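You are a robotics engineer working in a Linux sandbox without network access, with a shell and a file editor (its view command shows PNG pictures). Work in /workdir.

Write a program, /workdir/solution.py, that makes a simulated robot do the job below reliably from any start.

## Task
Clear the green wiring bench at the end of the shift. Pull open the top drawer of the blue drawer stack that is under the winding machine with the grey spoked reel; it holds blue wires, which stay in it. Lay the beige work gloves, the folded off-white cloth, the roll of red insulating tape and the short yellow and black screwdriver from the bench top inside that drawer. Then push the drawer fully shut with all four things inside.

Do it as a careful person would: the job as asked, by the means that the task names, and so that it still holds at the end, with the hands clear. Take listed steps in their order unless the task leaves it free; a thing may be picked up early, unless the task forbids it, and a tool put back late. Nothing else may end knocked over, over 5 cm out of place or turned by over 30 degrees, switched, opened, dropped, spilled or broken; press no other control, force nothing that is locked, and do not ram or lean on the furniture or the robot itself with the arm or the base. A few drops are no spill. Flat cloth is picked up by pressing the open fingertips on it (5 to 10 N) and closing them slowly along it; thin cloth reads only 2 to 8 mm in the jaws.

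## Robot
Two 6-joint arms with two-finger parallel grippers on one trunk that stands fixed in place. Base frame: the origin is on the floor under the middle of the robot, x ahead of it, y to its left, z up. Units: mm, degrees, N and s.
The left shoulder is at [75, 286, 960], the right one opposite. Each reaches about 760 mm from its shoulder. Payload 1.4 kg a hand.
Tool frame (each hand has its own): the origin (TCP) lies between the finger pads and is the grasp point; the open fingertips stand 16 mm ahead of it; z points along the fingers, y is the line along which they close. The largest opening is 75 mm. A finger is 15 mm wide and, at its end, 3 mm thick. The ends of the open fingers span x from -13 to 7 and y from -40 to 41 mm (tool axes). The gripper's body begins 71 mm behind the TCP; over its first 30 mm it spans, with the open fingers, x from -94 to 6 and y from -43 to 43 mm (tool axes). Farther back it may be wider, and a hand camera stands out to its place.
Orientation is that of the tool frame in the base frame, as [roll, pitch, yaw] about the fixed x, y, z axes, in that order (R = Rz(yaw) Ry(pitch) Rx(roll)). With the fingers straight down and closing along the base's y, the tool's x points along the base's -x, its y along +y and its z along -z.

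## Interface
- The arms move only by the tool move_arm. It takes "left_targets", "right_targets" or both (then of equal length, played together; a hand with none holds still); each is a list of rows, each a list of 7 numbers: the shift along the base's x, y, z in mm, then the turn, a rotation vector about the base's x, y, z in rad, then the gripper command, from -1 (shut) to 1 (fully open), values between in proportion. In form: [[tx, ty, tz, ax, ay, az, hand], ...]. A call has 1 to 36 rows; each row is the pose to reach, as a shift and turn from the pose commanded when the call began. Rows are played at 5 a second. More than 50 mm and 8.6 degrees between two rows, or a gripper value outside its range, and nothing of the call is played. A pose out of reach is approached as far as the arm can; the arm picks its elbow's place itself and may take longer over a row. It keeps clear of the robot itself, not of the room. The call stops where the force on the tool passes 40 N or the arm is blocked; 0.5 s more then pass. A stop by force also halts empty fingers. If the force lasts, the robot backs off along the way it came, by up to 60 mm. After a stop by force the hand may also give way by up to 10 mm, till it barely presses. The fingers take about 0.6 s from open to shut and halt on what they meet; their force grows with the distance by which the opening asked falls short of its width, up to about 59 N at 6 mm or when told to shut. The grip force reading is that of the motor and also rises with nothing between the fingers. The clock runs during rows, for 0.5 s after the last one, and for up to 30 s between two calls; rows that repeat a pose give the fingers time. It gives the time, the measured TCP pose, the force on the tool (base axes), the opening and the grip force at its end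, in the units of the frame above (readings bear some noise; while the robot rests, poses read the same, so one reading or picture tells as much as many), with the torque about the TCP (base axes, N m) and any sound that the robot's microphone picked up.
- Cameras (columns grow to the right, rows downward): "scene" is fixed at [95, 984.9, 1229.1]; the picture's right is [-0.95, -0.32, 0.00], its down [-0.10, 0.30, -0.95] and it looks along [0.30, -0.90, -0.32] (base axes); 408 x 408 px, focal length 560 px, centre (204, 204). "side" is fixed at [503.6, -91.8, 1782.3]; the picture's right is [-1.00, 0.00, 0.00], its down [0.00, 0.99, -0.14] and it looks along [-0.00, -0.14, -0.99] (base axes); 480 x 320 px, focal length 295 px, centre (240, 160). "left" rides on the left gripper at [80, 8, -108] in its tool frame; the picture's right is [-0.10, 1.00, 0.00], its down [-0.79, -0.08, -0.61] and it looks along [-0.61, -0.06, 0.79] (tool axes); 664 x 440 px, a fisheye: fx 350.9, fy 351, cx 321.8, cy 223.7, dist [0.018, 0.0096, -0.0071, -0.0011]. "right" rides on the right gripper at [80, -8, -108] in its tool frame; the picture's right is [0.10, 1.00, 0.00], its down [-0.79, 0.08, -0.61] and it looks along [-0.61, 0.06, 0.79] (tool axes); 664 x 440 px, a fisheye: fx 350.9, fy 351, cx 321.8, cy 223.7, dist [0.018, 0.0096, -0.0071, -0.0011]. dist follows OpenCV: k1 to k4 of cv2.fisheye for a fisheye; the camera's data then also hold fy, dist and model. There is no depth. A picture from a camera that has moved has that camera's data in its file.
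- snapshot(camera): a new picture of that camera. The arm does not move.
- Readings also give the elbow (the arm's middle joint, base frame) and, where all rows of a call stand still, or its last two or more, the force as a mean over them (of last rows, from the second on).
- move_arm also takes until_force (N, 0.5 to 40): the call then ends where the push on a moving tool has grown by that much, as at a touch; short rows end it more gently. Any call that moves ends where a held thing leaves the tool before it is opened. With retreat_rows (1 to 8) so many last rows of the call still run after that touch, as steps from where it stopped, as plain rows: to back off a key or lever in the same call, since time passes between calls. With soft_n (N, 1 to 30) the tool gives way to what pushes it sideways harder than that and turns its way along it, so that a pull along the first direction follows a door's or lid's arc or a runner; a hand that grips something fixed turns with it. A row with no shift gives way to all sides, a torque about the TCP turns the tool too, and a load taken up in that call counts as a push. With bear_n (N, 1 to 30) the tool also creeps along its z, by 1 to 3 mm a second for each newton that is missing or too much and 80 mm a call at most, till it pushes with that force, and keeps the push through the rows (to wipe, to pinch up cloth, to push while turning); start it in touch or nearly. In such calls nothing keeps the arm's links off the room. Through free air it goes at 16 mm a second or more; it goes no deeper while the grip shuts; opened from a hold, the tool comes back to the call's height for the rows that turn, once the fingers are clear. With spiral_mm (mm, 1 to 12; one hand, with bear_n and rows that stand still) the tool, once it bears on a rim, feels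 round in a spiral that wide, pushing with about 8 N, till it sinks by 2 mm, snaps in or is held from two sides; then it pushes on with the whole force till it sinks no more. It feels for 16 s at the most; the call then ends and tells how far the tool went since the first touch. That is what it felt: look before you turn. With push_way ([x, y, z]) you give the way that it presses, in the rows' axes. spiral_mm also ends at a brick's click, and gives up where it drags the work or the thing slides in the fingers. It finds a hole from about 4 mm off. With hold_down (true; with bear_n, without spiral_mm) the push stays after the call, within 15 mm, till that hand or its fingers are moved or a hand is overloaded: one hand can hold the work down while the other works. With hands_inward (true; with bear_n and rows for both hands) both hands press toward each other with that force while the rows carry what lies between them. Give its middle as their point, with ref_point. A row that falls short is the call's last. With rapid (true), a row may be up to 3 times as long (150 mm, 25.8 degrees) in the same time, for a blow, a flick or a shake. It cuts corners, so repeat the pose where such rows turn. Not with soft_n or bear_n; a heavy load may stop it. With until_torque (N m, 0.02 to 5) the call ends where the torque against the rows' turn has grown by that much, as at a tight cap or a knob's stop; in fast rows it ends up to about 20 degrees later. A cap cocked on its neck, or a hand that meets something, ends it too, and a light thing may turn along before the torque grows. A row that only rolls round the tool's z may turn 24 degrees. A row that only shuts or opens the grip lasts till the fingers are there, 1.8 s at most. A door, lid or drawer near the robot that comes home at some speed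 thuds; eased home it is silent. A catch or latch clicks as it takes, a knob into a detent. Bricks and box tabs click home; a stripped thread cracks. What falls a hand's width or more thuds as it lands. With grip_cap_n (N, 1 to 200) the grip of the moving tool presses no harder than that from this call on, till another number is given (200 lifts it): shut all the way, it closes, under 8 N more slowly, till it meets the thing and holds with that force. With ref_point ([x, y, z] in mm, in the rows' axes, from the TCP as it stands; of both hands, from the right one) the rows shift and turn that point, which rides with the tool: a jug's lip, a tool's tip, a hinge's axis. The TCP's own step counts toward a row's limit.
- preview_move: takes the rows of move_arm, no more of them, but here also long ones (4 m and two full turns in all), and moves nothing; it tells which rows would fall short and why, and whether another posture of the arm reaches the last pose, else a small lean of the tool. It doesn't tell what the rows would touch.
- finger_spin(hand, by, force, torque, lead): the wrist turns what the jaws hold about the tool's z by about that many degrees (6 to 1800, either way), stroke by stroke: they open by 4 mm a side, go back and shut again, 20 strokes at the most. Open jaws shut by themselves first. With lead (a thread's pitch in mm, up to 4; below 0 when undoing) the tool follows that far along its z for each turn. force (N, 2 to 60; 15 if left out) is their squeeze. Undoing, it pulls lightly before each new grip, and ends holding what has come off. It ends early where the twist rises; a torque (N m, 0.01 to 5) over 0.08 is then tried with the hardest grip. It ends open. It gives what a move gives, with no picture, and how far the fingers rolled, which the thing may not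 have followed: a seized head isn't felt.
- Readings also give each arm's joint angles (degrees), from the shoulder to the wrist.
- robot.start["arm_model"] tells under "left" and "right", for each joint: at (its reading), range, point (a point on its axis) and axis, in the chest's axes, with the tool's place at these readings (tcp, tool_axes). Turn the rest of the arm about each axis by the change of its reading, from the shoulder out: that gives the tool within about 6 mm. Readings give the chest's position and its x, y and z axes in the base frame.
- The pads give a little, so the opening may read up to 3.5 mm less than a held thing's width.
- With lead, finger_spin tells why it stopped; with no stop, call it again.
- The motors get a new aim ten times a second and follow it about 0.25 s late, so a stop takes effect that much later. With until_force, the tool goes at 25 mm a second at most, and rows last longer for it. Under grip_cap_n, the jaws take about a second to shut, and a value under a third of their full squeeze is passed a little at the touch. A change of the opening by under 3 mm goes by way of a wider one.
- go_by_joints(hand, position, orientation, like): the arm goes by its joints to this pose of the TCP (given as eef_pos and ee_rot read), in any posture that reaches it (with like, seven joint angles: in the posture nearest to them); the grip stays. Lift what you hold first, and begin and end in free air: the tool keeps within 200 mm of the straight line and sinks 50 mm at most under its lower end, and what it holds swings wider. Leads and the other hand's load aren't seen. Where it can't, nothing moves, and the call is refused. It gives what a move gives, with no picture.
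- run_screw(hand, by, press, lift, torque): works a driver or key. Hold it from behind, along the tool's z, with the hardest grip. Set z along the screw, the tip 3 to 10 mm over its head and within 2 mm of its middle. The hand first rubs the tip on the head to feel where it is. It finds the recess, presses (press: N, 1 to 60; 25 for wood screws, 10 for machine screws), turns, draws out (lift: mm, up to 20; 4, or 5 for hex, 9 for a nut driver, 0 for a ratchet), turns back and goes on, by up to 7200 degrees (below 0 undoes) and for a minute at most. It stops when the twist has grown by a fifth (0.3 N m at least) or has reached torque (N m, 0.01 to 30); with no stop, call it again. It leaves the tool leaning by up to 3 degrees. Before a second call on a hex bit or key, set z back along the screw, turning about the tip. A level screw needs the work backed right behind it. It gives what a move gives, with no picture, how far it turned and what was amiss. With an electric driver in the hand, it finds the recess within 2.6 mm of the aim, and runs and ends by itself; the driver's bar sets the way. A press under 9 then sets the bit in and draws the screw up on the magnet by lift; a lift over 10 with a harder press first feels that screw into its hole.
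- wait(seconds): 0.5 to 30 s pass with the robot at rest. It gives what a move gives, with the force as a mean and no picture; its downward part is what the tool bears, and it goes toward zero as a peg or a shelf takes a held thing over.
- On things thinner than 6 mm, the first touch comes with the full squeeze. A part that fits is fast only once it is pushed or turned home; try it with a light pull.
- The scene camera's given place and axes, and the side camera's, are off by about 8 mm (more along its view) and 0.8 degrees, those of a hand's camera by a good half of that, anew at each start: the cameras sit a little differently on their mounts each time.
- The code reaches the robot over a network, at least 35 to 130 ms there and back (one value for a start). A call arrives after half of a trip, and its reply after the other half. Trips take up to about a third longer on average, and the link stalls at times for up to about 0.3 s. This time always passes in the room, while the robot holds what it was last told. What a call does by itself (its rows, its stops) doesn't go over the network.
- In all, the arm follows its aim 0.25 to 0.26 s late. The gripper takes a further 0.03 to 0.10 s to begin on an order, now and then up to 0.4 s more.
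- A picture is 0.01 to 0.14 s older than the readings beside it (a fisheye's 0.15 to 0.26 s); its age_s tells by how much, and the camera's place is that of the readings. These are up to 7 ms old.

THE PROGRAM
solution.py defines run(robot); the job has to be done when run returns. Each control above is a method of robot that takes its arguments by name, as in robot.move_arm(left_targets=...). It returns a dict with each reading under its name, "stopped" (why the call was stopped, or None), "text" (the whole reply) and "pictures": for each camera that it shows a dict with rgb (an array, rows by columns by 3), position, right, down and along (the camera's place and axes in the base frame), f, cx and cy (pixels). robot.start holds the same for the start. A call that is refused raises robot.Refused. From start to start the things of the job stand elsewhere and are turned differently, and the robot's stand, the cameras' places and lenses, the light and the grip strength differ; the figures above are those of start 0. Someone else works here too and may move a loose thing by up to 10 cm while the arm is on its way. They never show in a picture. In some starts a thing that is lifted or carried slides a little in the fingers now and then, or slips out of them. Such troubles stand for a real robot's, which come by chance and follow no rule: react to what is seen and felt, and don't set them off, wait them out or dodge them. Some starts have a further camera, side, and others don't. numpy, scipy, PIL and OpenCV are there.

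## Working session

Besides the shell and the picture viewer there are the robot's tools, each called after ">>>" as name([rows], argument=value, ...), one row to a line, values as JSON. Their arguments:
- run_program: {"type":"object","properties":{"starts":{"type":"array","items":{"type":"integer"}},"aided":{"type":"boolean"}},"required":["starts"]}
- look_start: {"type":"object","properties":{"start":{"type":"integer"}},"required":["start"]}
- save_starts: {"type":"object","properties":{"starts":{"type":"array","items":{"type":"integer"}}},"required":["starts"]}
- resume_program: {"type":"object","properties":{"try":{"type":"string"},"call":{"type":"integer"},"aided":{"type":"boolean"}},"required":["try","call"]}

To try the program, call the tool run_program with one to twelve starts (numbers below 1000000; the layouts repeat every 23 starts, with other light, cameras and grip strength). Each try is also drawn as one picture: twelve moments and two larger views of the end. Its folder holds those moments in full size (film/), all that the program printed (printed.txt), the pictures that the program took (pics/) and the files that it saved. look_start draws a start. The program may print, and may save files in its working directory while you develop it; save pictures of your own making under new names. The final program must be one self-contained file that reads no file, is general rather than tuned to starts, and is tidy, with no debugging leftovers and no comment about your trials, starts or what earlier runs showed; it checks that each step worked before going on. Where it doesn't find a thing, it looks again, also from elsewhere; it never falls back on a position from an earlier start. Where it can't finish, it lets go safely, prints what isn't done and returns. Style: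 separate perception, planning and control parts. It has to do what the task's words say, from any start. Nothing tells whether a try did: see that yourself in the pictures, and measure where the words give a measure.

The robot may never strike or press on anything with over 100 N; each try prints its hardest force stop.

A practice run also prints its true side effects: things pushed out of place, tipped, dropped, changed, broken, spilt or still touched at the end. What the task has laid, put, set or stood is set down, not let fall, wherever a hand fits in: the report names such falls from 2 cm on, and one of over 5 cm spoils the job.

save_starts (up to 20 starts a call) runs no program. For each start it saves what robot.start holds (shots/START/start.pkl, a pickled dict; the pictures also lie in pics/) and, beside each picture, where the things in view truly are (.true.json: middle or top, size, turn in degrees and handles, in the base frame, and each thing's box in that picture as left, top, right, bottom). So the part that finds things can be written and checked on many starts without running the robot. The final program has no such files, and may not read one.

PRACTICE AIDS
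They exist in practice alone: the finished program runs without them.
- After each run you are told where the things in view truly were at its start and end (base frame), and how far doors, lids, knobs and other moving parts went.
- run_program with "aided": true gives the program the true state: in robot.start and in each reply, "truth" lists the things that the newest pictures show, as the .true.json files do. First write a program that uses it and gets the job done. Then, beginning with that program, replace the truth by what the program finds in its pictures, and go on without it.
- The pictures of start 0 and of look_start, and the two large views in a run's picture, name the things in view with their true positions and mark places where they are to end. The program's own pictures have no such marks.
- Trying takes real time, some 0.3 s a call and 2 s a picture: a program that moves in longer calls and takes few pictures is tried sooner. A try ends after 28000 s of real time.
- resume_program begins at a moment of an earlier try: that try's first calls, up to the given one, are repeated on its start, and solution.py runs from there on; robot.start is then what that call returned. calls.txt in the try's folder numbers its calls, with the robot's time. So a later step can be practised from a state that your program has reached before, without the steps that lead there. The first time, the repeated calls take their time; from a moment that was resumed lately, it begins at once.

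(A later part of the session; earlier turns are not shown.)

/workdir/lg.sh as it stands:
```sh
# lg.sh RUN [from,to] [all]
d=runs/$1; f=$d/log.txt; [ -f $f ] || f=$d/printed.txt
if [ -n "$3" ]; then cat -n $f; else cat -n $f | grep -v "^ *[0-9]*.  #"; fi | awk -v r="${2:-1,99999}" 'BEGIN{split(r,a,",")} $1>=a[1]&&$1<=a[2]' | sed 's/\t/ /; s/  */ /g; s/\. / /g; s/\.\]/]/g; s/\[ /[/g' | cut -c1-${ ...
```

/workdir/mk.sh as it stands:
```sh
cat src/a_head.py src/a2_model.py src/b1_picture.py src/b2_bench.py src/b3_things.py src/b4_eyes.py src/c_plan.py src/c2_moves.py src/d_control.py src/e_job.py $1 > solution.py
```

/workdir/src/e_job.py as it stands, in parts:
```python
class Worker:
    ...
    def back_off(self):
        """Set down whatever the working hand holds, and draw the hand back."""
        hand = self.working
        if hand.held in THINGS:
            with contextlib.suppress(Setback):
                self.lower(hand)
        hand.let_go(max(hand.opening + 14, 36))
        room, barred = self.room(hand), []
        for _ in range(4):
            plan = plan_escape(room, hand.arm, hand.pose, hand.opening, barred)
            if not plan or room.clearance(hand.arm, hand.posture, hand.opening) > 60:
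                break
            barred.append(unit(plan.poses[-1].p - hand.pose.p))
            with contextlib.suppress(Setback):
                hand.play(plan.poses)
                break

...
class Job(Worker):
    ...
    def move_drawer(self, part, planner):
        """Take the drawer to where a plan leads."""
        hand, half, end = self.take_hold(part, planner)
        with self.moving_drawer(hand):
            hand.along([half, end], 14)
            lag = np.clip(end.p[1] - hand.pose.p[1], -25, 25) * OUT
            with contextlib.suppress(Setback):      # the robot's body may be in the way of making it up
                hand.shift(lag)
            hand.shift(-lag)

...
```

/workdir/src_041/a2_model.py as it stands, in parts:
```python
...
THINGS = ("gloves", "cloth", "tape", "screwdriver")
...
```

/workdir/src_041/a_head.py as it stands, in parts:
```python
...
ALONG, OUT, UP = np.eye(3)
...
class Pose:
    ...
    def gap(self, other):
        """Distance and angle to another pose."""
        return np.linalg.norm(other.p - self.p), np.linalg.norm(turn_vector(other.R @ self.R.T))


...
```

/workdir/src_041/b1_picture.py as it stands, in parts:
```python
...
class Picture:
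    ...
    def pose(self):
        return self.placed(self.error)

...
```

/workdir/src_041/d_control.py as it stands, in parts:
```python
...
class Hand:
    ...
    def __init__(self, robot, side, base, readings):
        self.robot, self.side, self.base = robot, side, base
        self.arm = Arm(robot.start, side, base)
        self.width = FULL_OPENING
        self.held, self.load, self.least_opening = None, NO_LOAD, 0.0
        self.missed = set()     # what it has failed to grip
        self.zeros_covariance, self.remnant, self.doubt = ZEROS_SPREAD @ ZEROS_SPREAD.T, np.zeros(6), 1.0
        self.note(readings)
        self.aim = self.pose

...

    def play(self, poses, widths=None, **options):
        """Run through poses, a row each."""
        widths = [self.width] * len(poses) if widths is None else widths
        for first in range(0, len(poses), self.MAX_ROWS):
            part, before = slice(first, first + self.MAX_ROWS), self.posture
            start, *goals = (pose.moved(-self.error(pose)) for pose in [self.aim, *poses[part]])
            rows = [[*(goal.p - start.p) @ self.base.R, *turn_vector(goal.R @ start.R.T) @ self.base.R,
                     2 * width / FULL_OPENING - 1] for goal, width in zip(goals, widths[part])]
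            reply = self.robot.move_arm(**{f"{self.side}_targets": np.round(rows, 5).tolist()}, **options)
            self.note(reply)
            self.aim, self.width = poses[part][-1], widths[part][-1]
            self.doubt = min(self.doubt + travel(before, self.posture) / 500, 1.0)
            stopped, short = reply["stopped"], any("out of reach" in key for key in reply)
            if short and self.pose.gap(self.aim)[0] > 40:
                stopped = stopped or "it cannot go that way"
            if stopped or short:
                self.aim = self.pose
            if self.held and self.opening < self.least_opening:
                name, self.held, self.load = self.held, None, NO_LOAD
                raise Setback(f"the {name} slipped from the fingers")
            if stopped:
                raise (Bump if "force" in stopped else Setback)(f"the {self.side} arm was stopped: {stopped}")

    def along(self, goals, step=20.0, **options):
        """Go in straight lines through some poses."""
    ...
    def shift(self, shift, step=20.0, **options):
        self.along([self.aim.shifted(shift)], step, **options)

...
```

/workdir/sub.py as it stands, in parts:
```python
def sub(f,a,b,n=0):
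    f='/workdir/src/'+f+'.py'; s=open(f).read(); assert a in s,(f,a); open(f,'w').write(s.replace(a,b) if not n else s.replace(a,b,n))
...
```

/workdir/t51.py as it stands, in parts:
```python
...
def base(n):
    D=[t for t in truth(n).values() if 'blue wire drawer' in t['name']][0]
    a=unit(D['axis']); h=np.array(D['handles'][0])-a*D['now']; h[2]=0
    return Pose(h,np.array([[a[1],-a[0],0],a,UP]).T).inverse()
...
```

```bash
cd /workdir && sh lg.sh 045_start268 1,70 all 230; cat src/x_dev.py | head -70
```

```text
 1 base [-190.6 528.4 0 ] -90.0 [-190 531 0]
 2 -- open_drawer #0
 3 plan_pull 12.4 s201 [0 301 739 90] [-44 69 134 24 1 46]
 4 plan_pull 14.2 s34 [-55 285 733 90] [68 44 90 13 4 -23]
 5 #1 16s r n19 d=[-460.5 148.4 3.4] p=[-706.3 410 996.4] F=[-4.6 -2.4 2.8] o=74.9 g=0 
 6 #2 20s l n18 d=[-33.1 -158.1 -256.5] p=[-1 40.8 738 ] F=[0.6 0.1 2.7] o=74.9 g=0 
 7 #3 21s l n2 d=[0 0 0] p=[-0.6 40.9 737.2] F=[0.3 -0.3 2.5] o=55.9 g=0 
 8 look 0 #4 l at [4 40 736] fits [511 179] d [0.9 -1.9 0.5] [4.3 -0.8 -1.6] sum [0.9 -1.9 0.5] [4.3 -0.8 -1.6] drawn 0.0 0.0
 9 #5 26s l n1 d=[-3.7 3.2 -2.5] p=[-3.2 44 734.5] F=[-0.3 -0.9 2 ] o=55.9 g=0 
 10 look 1 #6 l at [2 43 733] fits [536 171] d [-0.1 0 -0.1] [1.2 -0.3 0.1] sum [0.8 -1.9 0.4] [5.5 -1.1 -1.7] drawn 0.0 0.0
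 11 #7 30s l n5 d=[-2.5 -25.8 -20 ] p=[-7.7 20.7 714.7] F=[0.2 2.4 2.8] o=55.9 g=0 
 12 #8 31s l n1 d=[2 -2.5 -0.2] p=[-4.9 18.9 714 ] F=[-0.1 2.3 1.3] o=55.9 g=0 
 13 #9 32s l n3 d=[-0.1 -17.5 -13.4] p=[-5.2 -0.9 702.4] F=[0.8 2.8 4.5] o=55.9 g=0 
 14 #10 33s l n1 d=[-0.7 1.5 -1.3] p=[-5.6 -0.6 701.7] F=[-0 0.9 1.4] o=55.9 g=0 
 15 #11 36s l n5 d=[0 0 0] p=[-6.3 -0.6 701.1] F=[0.2 1.1 1.8] o=11.8 g=31 
 16 grip handle 11.8
 17 #12 41s l n22 d=[1.1 301.9 -3.5] p=[-11.3 265.6 699.8] F=[2.2 -5.8 1.7] o=11.8 g=31 
 18 lag 36.72842946205907
 19 ! #13 42s l n4 d=[0.6 60.6 -0.1] p=[-11.3 294.6 699.8] F=[0.3 -7.7 5.7] o=11.5 g=31 left hand out of reach, approached as far as the arm can:row 2 (row 2: the arm would meet the robot's body; short by 
 20 the left arm was stopped: it cannot go that way
 21 #14 44s l n3 d=[0 0 0] p=[-12.9 305.7 697 ] F=[1.2 -4.8 2.4] o=36.0 g=2 
 22 ! #15 45s l n2 d=[-1.4 11.3 41.3] p=[-13.6 307.3 698.6] F=[2.2 -5.2 -1.6] o=36.0 g=2 left hand out of reach, approached as far as the arm can:row 1 (row 1: the arm would meet the robot's body; short by 
 23 ! #16 46s l n2 d=[18.3 -18.6 36.1] p=[-12.9 307.9 703 ] F=[-2 -4.9 -3.5] o=36.0 g=2 left hand out of reach, approached as far as the arm can:row 1 (row 1: the arm would meet the robot's body; short by 
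 24 ! #17 47s l n2 d=[-18.4 -18.2 36.2] p=[-12.9 307.9 703 ] F=[-2.9 -3.9 -2.7] o=36.0 g=2 left hand out of reach, approached as far as the arm can:row 1 (row 1: the arm would meet the robot's body; short by 
 25 ! #18 48s l n2 d=[31.8 -0.2 31.2] p=[-12.9 307.9 703 ] F=[-1.9 -3.7 -3.6] o=36.0 g=1 left hand out of reach, approached as far as the arm can:row 1 (row 1: the arm would meet the robot's body; short by 
 26 -- open_drawer #18
 27 -- search_drawer wires #18
 28 there is no free way for the left arm
 29 #19 61s l n3 d=[0 0 0] p=[-10.7 314.7 702.3] F=[-1.6 -2.6 -2.9] o=50.2 g=1 
 30 ! #20 62s l n2 d=[2.2 -13.4 38.9] p=[-10.7 314.7 702.3] F=[-1.5 -3.3 -3.3] o=50.2 g=1 left hand out of reach, approached as far as the arm can:row 1 (row 1: the arm would meet the robot's body; short by 
 31 ! #21 63s l n2 d=[29.9 -15.4 29.4] p=[-10.7 314.7 702.3] F=[-0.6 -2.7 -1.3] o=50.2 g=1 left hand out of reach, approached as far as the arm can:row 1 (row 1: the arm would meet the robot's body; short by 
 32 ! #22 64s l n2 d=[-29.9 -14.8 29.5] p=[-10.7 314.7 702.3] F=[-2.3 -2.6 -2.6] o=50.2 g=1 left hand out of reach, approached as far as the arm can:row 1 (row 1: the arm would meet the robot's body; short by 
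 33 ! #23 65s l n2 d=[0.2 0.1 44.1] p=[-10.7 314.7 702.3] F=[-2.5 -3 -2.9] o=50.2 g=1 left hand out of reach, approached as far as the arm can:row 1 (row 1: the arm would meet the robot's body; short by 
 34 -- open_drawer #23
 35 -- search_drawer wires #23
 36 there is no free way for the left arm
 37 #24 78s l n3 d=[0 0 0] p=[-6.7 321.6 702.5] F=[-0.6 -2 -1.9] o=64.3 g=2 
 38 ! #25 78s l n2 d=[22.3 -11.7 36.3] p=[-6.7 321.6 702.5] F=[0 -1.7 -2.8] o=64.3 g=1 left hand out of reach, approached as far as the arm can:row 1 (row 1: the arm would meet the robot's body; short by 
 39 ! #26 79s l n2 d=[-18.4 -18.2 36.2] p=[-6.7 321.6 702.5] F=[-1 -2.4 -2.9] o=64.3 g=1 left hand out of reach, approached as far as the arm can:row 1 (row 1: the arm would meet the robot's body; short by 
 40 #27 81s l n2 d=[0 0 0] p=[-6.7 321.6 702.5] F=[-0.7 -1.8 -1.9] o=64.3 g=1 
 41 -- open_drawer #27
 42 -- search_drawer wires #27
 43 there is no free way for the left arm
 44 #28 94s l n3 d=[0 0 0] p=[-3.5 326.4 702.2] F=[-0.3 -1.8 -1.7] o=74.9 g=0 
 45 ! #29 94s l n2 d=[3.2 4.8 -0.3] p=[-3.3 326.5 702.2] F=[-0.9 -0.9 -1.2] o=74.9 g=0 left hand out of reach, approached as far as the arm can:row 1 (row 1: the arm would meet the robot's body; short by 
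 46 Not done: the drawer is not open, and nothing is laid in it
 47 clock 94.4 calls 29


import pickle, time, traceback
np.set_printoptions(precision=1, suppress=True, linewidth=220)
REC=[]
def T(truth,name):
    for t in truth or []:
        if name in t['name'] and 'centre' in t: return t
def true_base(truth):
    D=T(truth,'drawer'); a=unit(D['axis']); h=np.array(D['handles'][0])-a*D['now']; h[2]=0
    return Pose(h,np.array([[a[1],-a[0],0],a,UP]).T).inverse()
def tplace(t,B,n):
    c=B.out(t['centre'])
    if n=='screwdriver': ax=unit((c-B.out(t['handles'][0]))*[1,1,0]); return np.r_[(c-22*ax)[:2],bearing(ax)]
    if n=='cloth': o=B.out(t['corners']); return np.r_[c[:2],bearing(o[1]-o[0])]
    return np.r_[c[:2],bearing(B.R@heading(np.radians(t['yaw']))) if n=='gloves' else 0]
class Spy:
    """logs calls and records pictures"""
    def __init__(s,robot):
        s.r=robot; s.start=robot.start; s.Refused=robot.Refused; s.last=robot.start; s.n=0; s.job=None
        s.truth={}; s.keep(robot.start); s.base=true_base(s.truth.values()) if T(s.truth.values(),'drawer') else None
    def keep(s,r):
        for t in r.get('truth') or []:
            if 'centre' in t: s.truth[t['name']]=t
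        s.wires=[t for t in r.get('truth') or [] if t['name']=='motor wire' and t['centre'][2]<700] or getattr(s,'wires',[])
    def move_arm(s,**k):
        r=s.r.move_arm(**k); s.last=r; s.n+=1; s.keep(r)
        side='left' if 'left_targets' in k else 'right'; B=s.job.base
        rows=k[side+'_targets']; p=B@read_tool(r,side)
        F=np.array(r.get(side+'_mean force',r[side+'_ft_force']))
        ex=[a+':'+str(b)[:60] for a,b in r.items() if not a.startswith(('left_','right_','chest')) and a not in ('text','truth','pictures','clock','stopped','stops so far') and "allow" not in a and "stopped" not in a]
        print(f"{'!' if r['stopped'] or ex else ' '} #{s.n} {r['clock']:.0f}s {side[0]} n{len(rows)} d={B.R@rows[-1][:3]} p={p.p} F={B.R@F} o={r[side+'_opening']} g={r[side+'_grasp_force']:.0f}",(r["stopped"] or "")[:90],*ex)
        return r
    def snapshot(s,camera):
        r=s.r.snapshot(camera=camera); s.n+=1; s.keep(r); s.shot=r
        return r
    def __getattr__(s,k): return getattr(s.r,k)
def show(spy,name):
    t=T(spy.truth.values(),name); B=spy.base
    if not t or not B: return ''
    if name=='cloth': return f"true {B.out(t['centre'])} top {t['top_z']} open {t['lies_open']}"
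    return f"true {B.out(t['centre'])} tilt {t['tilt']} {t['foot_top_z']}"
def wrapm(cls,name,after=None,before=None):
    f=getattr(cls,name)
    def g(self,*a,**k):
        if before: before(self,*a,**k)
        r=f(self,*a,**k)
        if after: after(self,r,*a,**k)
        return r
    setattr(cls,name,g)
def _look_before(self,hand,*a): self._pre=(hand.pose,hand.doubt,self.drawn)
def _look(self,p,hand,*a):
    spy=self.robot; D=T(spy.truth.values(),'drawer')
    REC.append(dict(n=spy.n,cam=hand.side,pic=spy.shot['pictures'][hand.side],truth=list(spy.truth.values()),tool=self._pre[0],doubt=self._pre[1],drawn=self._pre[2],opening=hand.opening,things={k:(t.pose.p,t.pose.R) for k,t in self.things.items()},error=p.error,held=hand.held))
    REC[-1]['tool']=(self._pre[0].p,self._pre[0].R); REC[-1]['read']=(hand.read.p,hand.read.R); REC[-1]['zeros']=hand.arm.zeros.copy()
    print(f"  look {len(REC)-1} #{spy.n} {hand.side[0]} at {hand.pose.p.round()} fits {FITS[0]} d {np.degrees(p.error[:3])} {p.error[3:]} sum {np.degrees(hand.error(hand.read)[:3])} {hand.error(hand.read)[3:]} drawn {self.drawn:.1f}",D['now'] if D else '')
def _sight(self,found,p,names):
    spy=self.robot; out=''
    for n in found:
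        th=self.things[n]; me=np.r_[th.middle[:2],bearing(th.axis)]; out+=f' {n} ({me[0]:.0f} {me[1]:.0f} {np.degrees(me[2]):.0f})'
        t=T(spy.truth.values(),n)
        if t and spy.base: e=me-tplace(t,spy.base,n); out+=' e(%.0f %.0f %.0f)'%(e[0],e[1],np.degrees(wrap(e[2],th.shape.symmetry or 1e-9)))
    print('    sight',out,'' if len(names)>1 or found else 'NOT '+names[0])
wrapm(Worker,'look',_look,_look_before); wrapm(Worker,'sight',_sight)
wrapm(Hand,'press',lambda s,r,*a,**k:print('    press','%.1f'%r,s.pose.p,'aim',s.aim.p))
wrapm(Hand,'grip',lambda s,r,n,*a,**k:print('    grip',n,s.opening))
wrapm(Job,'put_away',lambda s,r,n:print('   laid',n,np.round(s.laid[n][:4]),show(s.robot,n)),lambda s,n:print('==',n,'#%d'%s.robot.n,s.robot.last['clock']))
for _n in ('open_drawer','slide_drawer','shut_drawer','drag','search_bench','search_drawer'): wrapm(Job,_n,None,lambda s,*a,_n=_n,**k:print('--',_n,*a[:1],'#%d'%s.robot.n))
FITS=[0]
def _logf(name,fmt):
```

```bash
cd /workdir && for r in 042 043 044; do echo == $r; ls runs/${r}_start268; cut -c1-600 runs/${r}_start268/printed.txt | head -40; done
```

```text
== 042
calls.txt
film
film.png
printed.txt
solution.py
clock: 44.8
left_eef_pos: [267.5, 179.2, 699.9]
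left_ee_rot: [168.8, 1.8, 90.4]
left_ft_force: [4.9, 0.7, 5.4]
left_moment: [-0.07, -0.25, 0.06]
left_opening: 11.8
left_grasp_force: 30.8
left_joint angles: [42.4, 32.8, 0.0, 146.6, -8.9, 96.3, -47.6]
left_elbow: [179.9, 189.8, 1182.0]
right_eef_pos: [118.2, -515.6, 995.6]
right_ee_rot: [-180.0, 14.6, 105.1]
right_ft_force: [0.9, -1.6, 0.4]
right_moment: [-0.01, 0.02, 0.04]
right_opening: 74.9
right_grasp_force: 0.2
right_joint angles: [-75.0, -14.5, 0.0, 112.8, 67.0, 90.0, 0.0]
right_elbow: [47.8, -255.9, 1216.1]
left joints allow a turn about the tool's z of: [30.0, -30.0]
chest position: [-0.1, 0.1, 960.0]
chest axes: [[1.0, 0.0, 0.0], [0.0, 1.0, 0.0], [0.0, 0.0, 1.0]]
== 043
calls.txt
film
film.png
printed.txt
solution.py
clock: 46.0
left_eef_pos: [234.6, 180.2, 699.7]
left_ee_rot: [169.4, 1.7, 90.4]
left_ft_force: [5.3, 0.1, 6.5]
left_moment: [-0.07, -0.22, 0.09]
left_opening: 11.5
left_grasp_force: 30.7
left_joint angles: [47.8, 31.3, 0.0, 151.7, -11.3, 96.8, -42.1]
left_elbow: [164.9, 183.8, 1186.0]
left hand out of reach, approached as far as the arm can: row 3 (row 3: the arm would meet the robot's body; short by 14.0 mm and 0.0 degrees)
right_eef_pos: [118.2, -515.5, 995.6]
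right_ee_rot: [-180.0, 14.6, 105.1]
right_ft_force: [0.9, -1.6, 0.4]
right_moment: [-0.02, 0.02, 0.04]
right_opening: 74.9
right_grasp_force: 0.2
right_joint angles: [-75.0, -14.5, 0.0, 112.8, 67.0, 90.0, 0.0]
right_elbow: [47.8, -255.9, 1216.1]
left joints allow a turn about the tool's z of: [0.0, -10.0]
chest position: [-0.1, 0.1, 960.0]
chest axes: [[1.0, 0.0, 0.0], [0.0, 1.0, 0.0], [0.0, 0.0, 1.0]]
== 044
calls.txt
film
film.png
printed.txt
solution.py
clock: 48.4
left_eef_pos: [223.7, 178.7, 697.0]
left_ee_rot: [172.3, 3.1, 90.0]
left_ft_force: [6.1, 0.3, 0.8]
left_moment: [-0.11, 0.0, 0.06]
left_opening: 36.0
left_grasp_force: 2.7
left_joint angles: [47.9, 31.2, 0.0, 152.4, -11.0, 93.7, -42.1]
left_elbow: [164.9, 183.8, 1186.0]
left hand out of reach, approached as far as the arm can: row 1 (row 1: the arm would meet the robot's body; short by 19.0 mm and 3.0 degrees)
right_eef_pos: [118.2, -515.5, 995.6]
right_ee_rot: [-180.0, 14.6, 105.1]
right_ft_force: [0.8, -1.6, 0.4]
right_moment: [-0.01, 0.02, 0.04]
right_opening: 74.9
right_grasp_force: 0.2
right_joint angles: [-75.0, -14.5, 0.0, 112.8, 67.0, 90.0, 0.0]
right_elbow: [47.8, -255.9, 1216.1]
left joints allow a turn about the tool's z of: [0.0, -10.0]
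chest position: [0.0, 0.1, 960.0]
chest axes: [[1.0, 0.0, -0.0001], [0.0, 1.0, 0.0], [0.0001, 0.0, 1.0]]
```

```bash
cd /workdir && cat fake.py; cat f.sed; ls runs/045_start268 runs/045_start268/film
```

```text
"""kinematic stand-in for the robot and the cameras, to try the planning offline"""
import sys,pickle,copy,types,os
os.system('sh mk.sh src/x_dev.py; cp solution.py /tmp/fake_sol.py') if len(sys.argv)<4 else 0
exec(open('/tmp/fake_sol.py').read())
from tab import truth
class Fake:
    class Refused(Exception): pass
    def __init__(s,n):
        s.start=pickle.load(open(f'shots/{n}/start.pkl','rb')); s.start['truth']=list(truth(n).values())
        s.r={k:v for k,v in s.start.items() if k.startswith(('left_','right_','clock'))}; s.r['stopped']=None
    def move_arm(s,**k):
        side='left' if 'left_targets' in k else 'right'; rows=np.array(k[side+'_targets'])
        assert len(rows)<=36 and np.linalg.norm(np.diff(np.vstack([np.zeros(7),rows])[:,:3],axis=0),axis=1).max()<=50
        Rs=Rotation.from_rotvec(np.vstack([np.zeros(7),rows])[:,3:6]); assert (Rs[1:]*Rs[:-1].inv()).magnitude().max()<0.15
        P=read_tool(s.r,side); row=rows[-1].copy()
        s.r=dict(s.r); s.r[side+'_eef_pos']=P.p+row[:3]; s.r[side+'_ee_rot']=Rotation.from_matrix(turn(row[3:6])@P.R).as_euler('xyz',degrees=True)
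        s.r[side+'_opening']=max((row[6]+1)*37.5,W[0]); s.r['clock']+=len(rows)*.2+.5
        return s.r
W=[0]; PL={}; MOD=eval(sys.argv[2]) if len(sys.argv)>2 else {}
Eyes.__init__=lambda s,r:None
def fb(s):
    B=s.robot.base; PL.clear()
    for n in THINGS: PL[n]=tplace(T(s.robot.truth.values(),n),B,n)+MOD.get(n,0)
    return B,s.robot.start
Worker.find_base=fb
Job.see_wires=lambda s:s.laid.update(wires=s.search_drawer('wires',3))
Worker.look=lambda s,h,*a:None
def sight(s,p,names):
    for n in names: s.things[n]=Thing(level_pose([*PL[n][:2],TOP],PL[n][2]),SHAPES[n][0])
    return list(names)
Worker.sight=sight
still_there=lambda *a:True
find_in_drawer=lambda p,n,d:(-142,142,d-212,d-106,FLOOR,611)
def press(s,way,free,most,*a,**k):
    d=35 if way[2]<-.9 else free+25
    if way[2]<-.9 and s.held: d=most-30
    s.shift(d*way); s.shift(5*way); return 5.0
Hand.press=press
_g=Hand.grip
def grip(s,n,*a,**k): W[0]=np.mean(GRIPS[n]); _g(s,n,*a,**k); W[0]=W[0]
Hand.grip=grip
_l=Hand.let_go
def lg(s,w): W[0]=0; _l(s,w)
Hand.let_go=lg
_sb=Job.search_bench
def sb(s,n,*a,**k):
    if n in s.things: PL[n][:2]=s.things[n].middle[:2]; print('   now at',PL[n])
    return _sb(s,n,*a,**k)
Job.search_bench=sb
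if __name__=='__main__':
    import io
    for n in eval(sys.argv[1]):
        f=io.StringIO(); t0=time.time(); W[0]=0
        with contextlib.redirect_stdout(f):
            try: spy=Spy(Fake(n)); _run(spy); print('clock %.0f'%spy.last['clock'])
            except Exception as e: print('   ERR',repr(e),traceback.format_exc().splitlines()[-6:-1])
        open(f'/tmp/fake{n}.txt','w').write(f.getvalue())
        L=[l.strip() for l in f.getvalue().splitlines() if not l.startswith(('  #','==','--','base','    grip','   laid'))]
        print(n,'%.0fs'%(time.time()-t0),' | '.join(l.split(' [')[0].replace('plan_','')+(' ['+l.split(' [')[1] if l.startswith(('plan_set','plan_spr','now')) else '') for l in L),flush=True)
s/The bench is cleared and the drawer is shut./OK/; s/\. / /g; s/  */ /g; s/set_down/sd/g; s/drawer/dr/g; s/gloves/gl/g
runs/045_start268:
calls.txt
film
film.png
log.txt
pics
printed.txt
rec.pkl
solution.py
start.pkl

runs/045_start268/film:
00_0s.png
01_16s.png
02_21s.png
03_30s.png
04_36s.png
05_41s.png
06_41s.png
07_47s.png
08_61s.png
09_78s.png
10_93s.png
11_94s.png
```

```bash
cd /workdir && cp src_041/c2_moves.py src/c2_moves.py && cp src_041/e_job.py src/e_job.py && python - <<'E'
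from sub import *
sub('e_job','''        hand = self.working
        if hand.held in THINGS:
''','''        hand = self.working
        if hand.cramped:
            hand.shift(25 * self.base.R[:, 0], 10)
        if hand.held in THINGS:
''')
sub('e_job','''        """Take the drawer to where a plan leads."""''','''        """Take the drawer to where a plan leads, or as near to it as the robot's body allows."""''')
sub('e_job','''            hand.along([half, end], 14)
            lag = (end.p[1] - hand.pose.p[1]) * OUT
            hand.shift(lag)
''','''            hand.along([half, end], 14, slack=np.inf)
            lag = np.clip(end.p[1] - hand.pose.p[1], -25, 25) * OUT
            hand.shift(lag, slack=np.inf)
''')
sub('d_control','''        self.missed = set()     # what it has failed to grip
''','''        self.missed = set()     # what it has failed to grip
        self.cramped = False    # whether the robot's body has cut its last move short
''')
sub('d_control','''    def play(self, poses, widths=None, **options):
        """Run through poses, a row each."""''','''    def play(self, poses, widths=None, slack=40.0, **options):
        """Run through poses, a row each. To fall short of them by more than slack is a setback."""''')
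sub('d_control','''            if short and self.pose.gap(self.aim)[0] > 40:
''','''            self.cramped = short and "robot's body" in reply["text"]
            if short and self.pose.gap(self.aim)[0] > slack:
''')
E
diff -r src_041 src; cat src/x_dev.py /tmp/x_inj.py > /dev/null; head -5 /tmp/x_inj.py; sh mk.sh /tmp/x_inj.py
```

```text
diff -r src_041/d_control.py src/d_control.py
19a20
>         self.cramped = False    # whether the robot's body has cut its last move short
58,59c59,60
<     def play(self, poses, widths=None, **options):
<         """Run through poses, a row each."""
---
>     def play(self, poses, widths=None, slack=40.0, **options):
>         """Run through poses, a row each. To fall short of them by more than slack is a setback."""
71c72,73
<             if short and self.pose.gap(self.aim)[0] > 40:
---
>             self.cramped = short and "robot's body" in reply["text"]
>             if short and self.pose.gap(self.aim)[0] > slack:
diff -r src_041/e_job.py src/e_job.py
75a76,77
>         if hand.cramped:
>             hand.shift(25 * self.base.R[:, 0], 10)
225c227
<         """Take the drawer to where a plan leads."""
---
>         """Take the drawer to where a plan leads, or as near to it as the robot's body allows."""
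228,230c230,232
<             hand.along([half, end], 14)
<             lag = (end.p[1] - hand.pose.p[1]) * OUT
<             hand.shift(lag)
---
>             hand.along([half, end], 14, slack=np.inf)
>             lag = np.clip(end.p[1] - hand.pose.p[1], -25, 25) * OUT
>             hand.shift(lag, slack=np.inf)


import pickle, time, traceback
np.set_printoptions(precision=1, suppress=True, linewidth=220)
REC=[]
```

>>> run_program(starts=[268], aided=true)

```text
start 268: the program ran to its end; ended at 102 s after 43 calls; force stops 0; side effects: none; picture: runs/046_start268/film.png
truly, at the start (base frame, mm): blue wire drawer middle [745.0, 190.0, 641.0], slid to 0.0 (shut 0.0, open 400.0); work gloves middle [604.0, -67.0, 813.0], turned 90.0 degrees; wiping cloth middle [830.0, -230.0, 803.0], its own corners [[896.0, -296.0, 801.0], [897.0, -290.0, 803.0], [893.0, -290.0, 804.0], [889.0, -294.0, 806.0]], 27% lying open; insulating tape middle [642.0, 267.0, 809.0], turned -34.0 degrees; stubby screwdriver middle [655.0, -292.0, 816.0], turned -128.0 degrees
truly, at the end (base frame, mm): blue wire drawer middle [384.0, 190.0, 641.0], slid to 361.8 (shut 0.0, open 400.0); work gloves middle [604.0, -67.0, 813.0], turned 90.0 degrees; blue wire drawer top [428.0, 190.0, 605.0], turned -90.0 degrees; wiping cloth middle [830.0, -230.0, 803.0], its own corners [[896.0, -296.0, 801.0], [897.0, -290.0, 803.0], [893.0, -290.0, 804.0], [889.0, -294.0, 806.0]], 27% lying open; insulating tape middle [642.0, 267.0, 809.0], turned -34.0 degrees; stubby screwdriver middle [655.0, -292.0, 816.0], turned -128.0 degrees; motor wire middle [282.0, 270.0, 608.0], turned -92.0 degrees; motor wire middle [314.0, 273.0, 608.0], turned -92.0 degrees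; motor wire middle [343.0, 273.0, 608.0], turned -91.0 degrees; motor wire middle [374.0, 270.0, 608.0], turned -87.0 degrees; motor wire middle [283.0, 111.0, 608.0], turned -88.0 degrees; motor wire middle [312.0, 111.0, 608.0], turned -90.0 degrees; motor wire middle [343.0, 111.0, 608.0], turned -93.0 degrees; motor wire middle [373.0, 112.0, 608.0], turned -92.0 degrees
truly, parts that move: blue wire drawer slides from 0 (shut) to 400 (open) mm: 0 at the start, 0 to 361.8 on the way, 361.8 at the end; lead coiler zero button slides from 0 (shut) to 4 (open) mm: -0 at the start, -0 to -0 on the way, -0 at the end; gland drawer slides from 0 (shut) to 400 (open) mm: 0 at the start, 0 to 0 on the way, 0 at the end; bearing heater power switch turns from 0 (shut) to 90 (open) degrees: 0 at the start, 0 to 0 on the way, 0 at the end; solder drawer slides from 0 (shut) to 400 (open) mm: 0 at the start, 0 to 0 on the way, 0 at the end; bearing heater start button slides from 0 (shut) to 4 (open) mm: -0 at the start, -0 to -0 on the way, -0 at the end
lag 41.585299835933654
! #14 44s l n4 d=[ 0.6 60.6 -0. ] p=[ -9.5 293.1 700.6] F=[ 0.7 -5.7  5.7] o=11.8 g=30  left hand out of reach, approached as far as the arm can:row 2 (row 2: the arm would meet the robot's body; short by 
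the left arm was stopped: it cannot go that way
! #17 48s l n2 d=[ 4.5 31.4 38.8] p=[ -8.4 305.7 703.3] F=[ 2.2 -3.1 -1.3] o=36.0 g=2  left hand out of reach, approached as far as the arm can:row 1 (row 1: the arm would meet the robot's body; short by 
there is no free way for the left arm
! #20 62s l n2 d=[ 9.8 21.9 47.4] p=[ 10.1 320.3 727.7] F=[-0.8 -2.1 -2.5] o=49.9 g=0  left hand out of reach, approached as far as the arm can:row 2 (row 2: the arm would meet the robot's body; short by 
Traceback (most recent call last):
KeyError: 'enough'
```

```bash
cd /workdir && sh lg.sh 046_start268 17,70 all 200
```

```text
 17 grip handle 12.0
 18 #13 43s l n22 d=[1.1 301.8 -3.3] p=[-10.8 260.6 701.1] F=[-0.6 -6.5 -0.2] o=11.8 g=30 
 19 lag 41.585299835933654
 20 ! #14 44s l n4 d=[0.6 60.6 -0 ] p=[-9.5 293.1 700.6] F=[0.7 -5.7 5.7] o=11.8 g=30 left hand out of reach, approached as far as the arm can:row 2 (row 2: the arm would meet the robot's body; short 
 21 the left arm was stopped: it cannot go that way
 22 #15 45s l n3 d=[-0.2 -25.2 0.1] p=[-9.4 288.3 700.7] F=[0.2 2.6 11.2] o=11.8 g=30 
 23 #16 47s l n3 d=[0 0 0] p=[-5.3 299.1 695.3] F=[-0.6 0.6 4.3] o=35.8 g=0 
 24 ! #17 48s l n2 d=[4.5 31.4 38.8] p=[-8.4 305.7 703.3] F=[2.2 -3.1 -1.3] o=36.0 g=2 left hand out of reach, approached as far as the arm can:row 1 (row 1: the arm would meet the robot's body; short
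 25 -- open_drawer #17
 26 -- search_drawer wires #17
 27 there is no free way for the left arm
 28 #18 59s l n3 d=[-0.2 -25.2 0 ] p=[1.1 300.4 706.2] F=[-0.7 2.3 2.9] o=35.8 g=0 
 29 #19 60s l n3 d=[0 0 0] p=[1.1 302.3 706.4] F=[-0.2 1.6 0.8] o=49.9 g=0 
 30 ! #20 62s l n2 d=[9.8 21.9 47.4] p=[10.1 320.3 727.7] F=[-0.8 -2.1 -2.5] o=49.9 g=0 left hand out of reach, approached as far as the arm can:row 2 (row 2: the arm would meet the robot's body; shor
 31 -- open_drawer #20
 32 -- search_drawer wires #20
 33 #21 67s l n16 d=[-14.6 -127 225.8] p=[-5.3 194.7 950.7] F=[0.7 1.2 -3.7] o=49.9 g=0 
 34 #22 68s l n2 d=[0 0 0] p=[-5.1 194.2 951.6] F=[-0.8 -1.2 -1.2] o=74.9 g=0 
 35 look 2 #23 l at [-3 188 971] fits [180 145] d [3.6 -1 -0.2] [-2.7 -6.3 18.8] sum [4.2 -2.2 -0.8] [1.8 -6.4 19.2] drawn 290.5 286.5
 36 in drawer wires 9040 [-140 148 84 200] (-79 -114 t0) (-79 -142 t0) (80 -112 t0) (83 -146 t0) (-79 -174 t0) (83 -174 t0) (-78 -204 t0) (80 -204 t0)
 37 -- slide_drawer 380 #23
 38 plan_slide 0.0 s114 [220 209 762 0] [20 60 107 42 0 20]
 39 plan_slide 0.3 s41 [-220 209 762 0] [42 46 82 54 0 42]
 40 #24 73s l n9 d=[222 -76.5 -100.1] p=[217.5 119.5 857.4] F=[-1.5 3.6 0.3] o=74.9 g=0 
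 41 look 3 #25 l at [217 123 861] fits [172 2] d [-0.7 -1 -0.1] [-3.6 1.4 1.2] sum [1.9 -1.3 -0.6] [-0.4 3.6 3.8] drawn 290.5 286.5
 42 #26 76s l n9 d=[2.7 -2.7 -97.3] p=[221.5 112.4 763.1] F=[-1.6 1.8 1.4] o=74.9 g=0 
 43 #27 76s l n1 d=[-1.2 4.4 -3 ] p=[220.6 113.6 760.4] F=[-0.1 -0.6 0.2] o=74.9 g=0 
 44 look 4 #28 l at [221 117 763] fits [68 0] d [-0.2 0 0.1] [0.6 0.2 0.4] sum [1.7 -1.2 -0.5] [0.3 3.5 2.2] drawn 290.5 286.5
 45 #29 79s l n5 d=[-0.9 2.9 -35.9] p=[220.1 118.9 723.6] F=[-0.8 1.6 1.5] o=74.9 g=0 
 46 #30 80s l n1 d=[-0.5 -2.4 0.9] p=[219.7 117.5 723 ] F=[-2.8 6.1 2.8] o=74.9 g=0 
 47 #31 81s l n1 d=[-0.1 -1 1.5] p=[219.6 116.4 723.2] F=[0.5 0.7 0.1] o=74.9 g=0 
 48 #32 82s l n3 d=[0 -0.1 -21.5] p=[219.6 116.6 702.8] F=[-0.3 1.1 2.5] o=74.9 g=0 
 49 #33 86s l n5 d=[0 0 0] p=[220.6 115.2 700.9] F=[-0.1 1 1.2] o=4.1 g=31 
 50 grip wall 4.1
 51 #34 88s l n8 d=[-0.7 91.1 0 ] p=[223.5 171.2 701.1] F=[-0.9 -7.6 -1.3] o=4.1 g=31 
 52 #35 89s l n2 d=[-0.2 25.3 0 ] p=[223.5 194.8 701 ] F=[-0.9 -6.9 -0.4] o=4.1 g=31 
 53 #36 90s l n2 d=[0.2 -25.3 -0 ] p=[221.5 193.6 701 ] F=[-1.9 3.2 1 ] o=3.8 g=31 
 54 #37 92s l n3 d=[0 0 0] p=[218.8 203.3 701.1] F=[-0.1 1.2 1.5] o=34.8 g=0 
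 55 #38 92s l n1 d=[2.7 -9.7 -0.1] p=[221.3 196.9 699.4] F=[-0.1 -0.4 -0.3] o=34.8 g=0 
 56 #39 94s l n4 d=[-0.2 3.9 55.8] p=[220.2 201.8 752.5] F=[1 -4.7 -2.8] o=34.8 g=0 
 57 look 5 #40 l at [220 203 754] fits [93 0] d [-0 0.1 -0 ] [-1.4 -0.7 -1.1] sum [1.7 -1 -0.5] [-0.3 1.1 1.4] drawn 367.3 361.8
 58 -- search_drawer wires #40
 59 #41 101s l n24 d=[-86.6 34.6 168.5] p=[134.8 236.4 922.9] F=[-1.6 -1.3 0.8] o=34.8 g=0 
 60 #42 102s l n2 d=[0 0 0] p=[134.7 236.1 922.9] F=[1.8 -1.2 -0.4] o=74.9 g=0 
 61 look 6 #43 l at [128 239 925] fits [135 56] d [0.1 -0.4 -0.3] [-9.4 4 -1.5] sum [2.4 0.1 -0.8] [-6.3 3.2 2.1] drawn 367.3 361.8
 62 in drawer wires 8560 [-136 148 152 264] (80 -113 t0) (83 -145 t0) (83 -174 t0) (80 -205 t0) (-79 -114 t0) (-79 -143 t0) (-79 -174 t0) (-78 -204 t0)
 63 Traceback (most recent call last):
 64 File "solution.py", line 2110, in run
 65 try: _run(spy); print('clock',spy.last['clock'],'calls',spy.n)
 66 ~~~~^^^^^
 67 File "solution.py", line 2006, in run
 68 missing = Job(robot).do()
 69 File "solution.py", line 1692, in do
 70 self.attempt(lambda: self.search_bench(*THINGS, rounds=1), 2)
```

```bash
cd /workdir && sh mk.sh src/x_dev.py
```

```text
(no output)
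```

>>> run_program(starts=[268,271], aided=true)

```text
start 268: the program ran to its end; ended at 481 s after 269 calls; force stops 0; side effects: none; picture: runs/047_start268/film.png
truly, at the start (base frame, mm): blue wire drawer middle [745.0, 190.0, 641.0], slid to 0.0 (shut 0.0, open 400.0); work gloves middle [604.0, -67.0, 813.0], turned 90.0 degrees; wiping cloth middle [830.0, -230.0, 803.0], its own corners [[896.0, -296.0, 801.0], [897.0, -290.0, 803.0], [893.0, -290.0, 804.0], [889.0, -294.0, 806.0]], 27% lying open; insulating tape middle [642.0, 267.0, 809.0], turned -34.0 degrees; stubby screwdriver middle [655.0, -292.0, 816.0], turned -128.0 degrees
truly, at the end (base frame, mm): blue wire drawer middle [745.0, 190.0, 641.0], slid to 0.0 (shut 0.0, open 400.0); work gloves middle [867.0, 246.0, 632.0], turned 84.0 degrees; wiping cloth middle [827.0, 197.0, 650.0], its own corners [[810.0, 157.0, 634.0], [859.0, 147.0, 660.0], [901.0, 200.0, 666.0], [900.0, 187.0, 665.0]], 18% lying open; insulating tape middle [776.0, 6.0, 614.0], turned -104.0 degrees; stubby screwdriver middle [863.0, 57.0, 621.0], turned -162.0 degrees
truly, parts that move: blue wire drawer slides from 0 (shut) to 400 (open) mm: 0 at the start, 0 to 360 on the way, 0 at the end; lead coiler zero button slides from 0 (shut) to 4 (open) mm: -0 at the start, -0 to -0 on the way, -0 at the end; gland drawer slides from 0 (shut) to 400 (open) mm: 0 at the start, 0 to 0 on the way, 0 at the end; bearing heater power switch turns from 0 (shut) to 90 (open) degrees: 0 at the start, 0 to 0 on the way, 0 at the end; solder drawer slides from 0 (shut) to 400 (open) mm: 0 at the start, 0 to 0 on the way, 0 at the end; bearing heater start button slides from 0 (shut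) to 4 (open) mm: -0 at the start, -0 to -0 on the way, -0 at the end; lead coiler crank turns from 0 (shut) to 360 (open) degrees: 0 at the start, 0 to 0 on the way, 0 at the end; terminal crimper power switch turns from 0 (shut) to 90 (open) degrees: 0 at the start, 0 to 0 on the way, 0 at the end
the cloth is out of reach
! #260 463s l n2 d=[ 0. -3.  0.] p=[ -3.1  -5.3 695.1] F=[1.  7.8 4.6] o=10.8 g=30  heard:thud
The bench is cleared and the drawer is shut.
clock 480.6 calls 269

start 271: the program ran to its end; ended at 528 s after 293 calls; force stops 0; side effects: none; picture: runs/047_start271/film.png
truly, at the start (base frame, mm): blue wire drawer middle [746.0, 190.0, 641.0], slid to 0.0 (shut 0.0, open 400.0); work gloves middle [604.0, -67.0, 813.0], turned 90.0 degrees; wiping cloth middle [830.0, -230.0, 803.0], its own corners [[896.0, -296.0, 801.0], [897.0, -290.0, 803.0], [893.0, -291.0, 804.0], [889.0, -295.0, 806.0]], 27% lying open; insulating tape middle [626.0, 182.0, 809.0], turned -154.0 degrees; stubby screwdriver middle [587.0, -339.0, 816.0], turned 180.0 degrees
truly, at the end (base frame, mm): blue wire drawer middle [746.0, 190.0, 641.0], slid to 0.0 (shut 0.0, open 400.0); work gloves middle [862.0, 255.0, 632.0], turned 89.0 degrees; wiping cloth middle [821.0, 194.0, 649.0], its own corners [[850.0, 263.0, 654.0], [861.0, 211.0, 660.0], [835.0, 190.0, 647.0], [817.0, 188.0, 606.0]], 17% lying open; insulating tape middle [801.0, 51.0, 614.0], turned 156.0 degrees; stubby screwdriver middle [840.0, 57.0, 629.0], turned -179.0 degrees
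truly, parts that move: blue wire drawer slides from 0 (shut) to 400 (open) mm: 0 at the start, 0 to 361.2 on the way, 0 at the end; lead coiler zero button slides from 0 (shut) to 4 (open) mm: -0 at the start, -0 to -0 on the way, -0 at the end; gland drawer slides from 0 (shut) to 400 (open) mm: 0 at the start, 0 to 0 on the way, 0 at the end; bearing heater power switch turns from 0 (shut) to 90 (open) degrees: 0 at the start, 0 to 0 on the way, 0 at the end; solder drawer slides from 0 (shut) to 400 (open) mm: 0 at the start, 0 to 0 on the way, 0 at the end; bearing heater start button slides from 0 (shut) to 4 (open) mm: -0 at the start, -0 to -0 on the way, -0 at the end; lead coiler crank turns from 0 (shut) to 360 (open) degrees: 0 at the start, 0 to 0 on the way, 0 at the end; terminal crimper power switch turns from 0 (shut) to 90 (open) degrees: 0 at the start, 0 to 0 on the way, 0 at the end
! #285 508s l n2 d=[ 0. -3. -0.] p=[  1.7 -10.  690.9] F=[0.2 7.7 6.3] o=10.7 g=29  heard:thud
The bench is cleared and the drawer is shut.
clock 527.5 calls 293
```

```bash
cd /workdir && sh lg.sh 047_start268 1,30 all 170; sh lg.sh 047_start268 | grep -v "look\|press" | cut -c1-150 | sed -n '8,75p'
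```

```text
 1 base [-190.6 528.4 0 ] -90.0 [-190 531 0]
 2 -- open_drawer #0
 3 plan_pull 12.4 s201 [0 301 739 90] [-44 69 134 24 1 46]
 4 plan_pull 14.2 s34 [-55 285 733 90] [68 44 90 13 4 -23]
 5 #1 17s r n19 d=[-460.5 148.4 3.4] p=[-706.3 409 996.5] F=[-3 -0 1.3] o=74.9 g=0 
 6 #2 21s l n18 d=[-33.1 -158.1 -256.5] p=[-0.9 40 737.8] F=[0.7 0.2 2.6] o=74.9 g=0 
 7 #3 22s l n2 d=[0 0 0] p=[-0.4 41.5 736.8] F=[0.2 -0.3 2.1] o=55.9 g=0 
 8 look 0 #4 l at [4 41 735] fits [517 177] d [0.8 -2 0.5] [4.1 -0.8 -1.7] sum [0.8 -2 0.5] [4.1 -0.8 -1.7] drawn 0.0 0.0
 9 #5 26s l n1 d=[-3.7 2.7 -2.1] p=[-2.7 43.8 734.8] F=[-0.1 -0 4 ] o=55.9 g=0 
 10 look 1 #6 l at [3 42 734] fits [523 179] d [0 0.1 0 ] [1.2 -0.8 0.7] sum [0.9 -1.9 0.5] [5.3 -1.6 -1.1] drawn 0.0 0.0
 11 #7 29s l n5 d=[-2.8 -25.1 -20.9] p=[-7.7 21.6 713.9] F=[-0.4 2.1 3.8] o=55.9 g=0 
 12 #8 30s l n1 d=[2.1 -2.9 0 ] p=[-6.4 18.1 714.6] F=[-0.6 2.8 -0.7] o=55.9 g=0 
 13 #9 31s l n3 d=[-0.1 -17.5 -13.4] p=[-5 -0.4 702 ] F=[1.4 3.1 3.6] o=55.9 g=0 
 14 #10 32s l n1 d=[-0.7 1.5 -1.5] p=[-6.4 0.1 700.6] F=[1.9 1.8 4.1] o=55.9 g=0 
 15 #11 35s l n5 d=[0 0 0] p=[-6.2 -0.2 701.1] F=[0.7 1.8 2.6] o=11.8 g=32 
 16 grip handle 11.8
 17 #12 40s l n22 d=[1.1 301.9 -3.5] p=[-10.9 264.6 700 ] F=[1.5 -6.4 4.4] o=11.8 g=31 
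 18 #13 41s l n2 d=[0.2 25.2 -0 ] p=[-11.2 293.1 700.1] F=[0.8 -6.7 5.3] o=11.8 g=31 
 19 #14 42s l n2 d=[-0.2 -25.2 0 ] p=[-10.1 289.1 700 ] F=[-0.8 3.2 13.1] o=11.8 g=32 
 20 #15 44s l n3 d=[0 0 0] p=[-7.3 299.8 693.5] F=[-0.8 1.1 4.7] o=34.8 g=0 
 21 #16 45s l n1 d=[-2.8 -10.7 6.5] p=[-4.7 296.9 694.8] F=[-1.1 -0.3 -2.7] o=34.8 g=0 
 22 #17 46s l n4 d=[0.2 5.9 56.7] p=[-6.9 299 752 ] F=[-0.9 -3 -3.9] o=34.8 g=0 
 23 look 2 #18 l at [0 298 757] fits [75 141] d [-0.5 -1 0.2] [3 2.2 2 ] sum [-0.2 -2.6 -0.3] [7.4 -1 4.9] drawn 286.8 283.6
 24 -- search_drawer wires #18
 25 #19 52s l n16 d=[1.6 -108.6 201.8] p=[-4.8 192.6 952.8] F=[-0.3 1.2 -2.3] o=34.8 g=0 
 26 #20 53s l n2 d=[0 0 0] p=[-5.1 192.3 953 ] F=[-0.5 -1.3 -0.6] o=74.9 g=0 
 27 look 3 #21 l at [-2 188 966] fits [192 124] d [2.1 -0.5 -0.4] [-2.1 -5 12.7] sum [2.9 -2.4 -0.9] [3.2 -4.5 12.9] drawn 285.6 283.6
 28 in drawer wires 8864 [-136 148 80 192] (-79 -114 t0) (80 -113 t0) (-79 -143 t0) (83 -146 t0) (-79 -174 t0) (83 -174 t0) (-78 -204 t0) (80 -205 t0)
 29 -- slide_drawer 380 #21
 30 plan_slide 0.0 s111 [220 214 762 0] [20 61 109 42 0 20]
 29 -- slide_drawer 380 #21
 30 plan_slide 0.0 s111 [220 214 762 0] [20 61 109 42 0 20]
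 31 plan_slide 0.3 s41 [-220 214 762 0] [42 47 84 53 0 42]
 42 grip wall 4.1
 50 -- search_drawer wires #38
 54 in drawer wires 8400 [-136 148 148 260] (80 -113 t0) (83 -145 t0) (83 -173 t0) (80 -205 t0) (-79 -114 t0) (-79 -143 t0) (-79 -174 t0) (-78 -204 t0
 55 -- search_bench gloves #41
 58 sight gloves (-259 -79 -1) e(-2 -6 -1) cloth (-429 -298 -2) e(-9 1 -2) tape (79 -109 0) e(2 2 0) 
 61 sight screwdriver (-462 -137 135) e(3 0 -7) 
 62 == gloves #45 100.9
 63 plan_gloves 0.7 s96 [69 125 814 90] [-19 77 129 7 10 74]
 64 plan_gloves 6.0 s42 [-21 131 798 90] [63 38 80 -4 -20 -51]
 67 sight gloves (-261 -70 3) e(-4 3 3) 
 68 plan_gloves 0.7 s94 [76 125 814 90] [-15 79 131 6 6 77]
 69 plan_gloves 6.9 s32 [-14 133 799 90] [64 36 75 2 -23 -49]
 73 still True
 91 grip gloves 26.4
 102 -- search_drawer gloves #76
 106 in drawer gloves 15824 [-13 168 -44 68] (83 -145 t0) (80 -113 t0) (83 -173 t0) (80 -205 t0) (-79 -143 t0) (-79 -114 t0) (-79 -174 t0) (-78 -204 t
 107 laid gloves [-77 188 -52 88] true [53 27 632] tilt 12 [596.0, 669.0]
 108 == cloth #79 165.4
 109 -- drag cloth #79
 110 the cloth is out of reach
 111 == tape #79 165.4
 112 plan_transfer 6.1 s50 [81 -102 817 20] [-1 36 53 39 -11 16]
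 115 sight tape (77 -110 0) e(-0 1 0) 
 120 sight tape (80 -110 0) e(3 1 0) 
 134 grip tape 59.3
 136 plan_set_down 4.1 >-70 s142 [-170 120 621 90] [-32 25 86 7 -31 52]
 158 -- search_drawer tape #118
 161 in drawer tape 1616 [-204 -144 76 156] (-79 -114 t0) (-79 -143 t0) (-79 -174 t0) (-78 -204 t0) (80 -113 t0) (83 -145 t0) (83 -173 t0) (80 -205 t0
 162 laid tape [-201 -148 92 146] true [-184 115 614] tilt 0 [605.0, 624.0]
 163 == screwdriver #120 219.4
 164 plan_transfer 9.2 s38 [-466 -131 824 45] [1 33 48 40 14 -44]
 169 sight screwdriver (-465 -137 140) e(-0 0 -2) 
 174 sight screwdriver (-470 -133 141) e(-6 4 -2) 
 187 grip screwdriver 34.6
 189 plan_set_down 5.7 >105 s26 [-130 30 629 15] [47 4 35 32 -30 19]
 213 -- search_drawer screwdriver #162
 217 in drawer screwdriver 544 [-152 -104 -28 40] (-78 -204 t0) (-79 -174 t0) (-79 -143 t0) (-79 -114 t0) (80 -205 t0) (83 -173 t0) (83 -145 t0) (80 -
 218 laid screwdriver [-149 -110 -2 87] true [-133 28 621] tilt 0 [605.0, 638.0]
 219 == cloth #165 285.8
 220 -- drag cloth #165
 221 plan_drag 8.8 s36 [-428 -79 876 67] [5 57 102 -14 -9 80]
 225 sight cloth (-416 -305 -1) e(4 -6 -1) 
 230 sight cloth (-416 -295 -1) e(4 4 -1) 
 245 -- search_bench cloth #185
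 249 sight cloth (-420 -138 -1) e(0 1 -1) 
 250 plan_pinch 4.2 s34 [-475 -102 820 2] [0 33 45 48 5 1]
 253 sight cloth (-421 -136 0) e(-1 3 0) 
 258 sight cloth (-419 -135 -1) e(1 4 -1) 
 271 grip cloth 7.2
 273 plan_spread 2.7 s48 [-56 75 656 15] [44 16 59 7 4 38]
 281 -- search_drawer cloth #213
 285 in drawer cloth 9344 [-138 118 -24 160] (-78 -204 t0) (-79 -174 t0) (-79 -143 t0) (-79 -114 t0) (80 -205 t0) (83 -173 t0) (83 -145 t0) (80 -113 t
 286 laid cloth [-74 66 5 145] true [7 64 650] top 680.0 open 0.18
 287 -- shut_drawer #216
 288 -- slide_drawer 260 #216
 289 plan_slide 0.4 s100 [220 130 761 0] [15 39 71 67 3 15]
 290 plan_slide 0.4 s62 [-220 120 762 0] [35 32 55 67 0 35]
 299 grip wall 4.1
 307 -- search_drawer wires #231
 311 in drawer wires 8368 [-140 140 60 172] (-79 -143 t0) (-79 -114 t0) (-79 -174 t0) (-78 -204 t0) (80 -113 t0) (83 -146 t0) (83 -174 t0) (80 -205 t0
 312 plan_drawer 5.1 s179 [0 34 742 90] [-25 47 108 -6 15 70]
 313 plan_drawer 6.0 s60 [-62 41 724 90] [53 20 75 -27 -17 -64]
 325 grip handle 11.3
 340 ! #260 463s l n2 d=[0 -3 0] p=[-3.1 -5.3 695.1] F=[1 7.8 4.6] o=10.8 g=30 heard:thud
 351 The bench is cleared and the drawer is shut.
```

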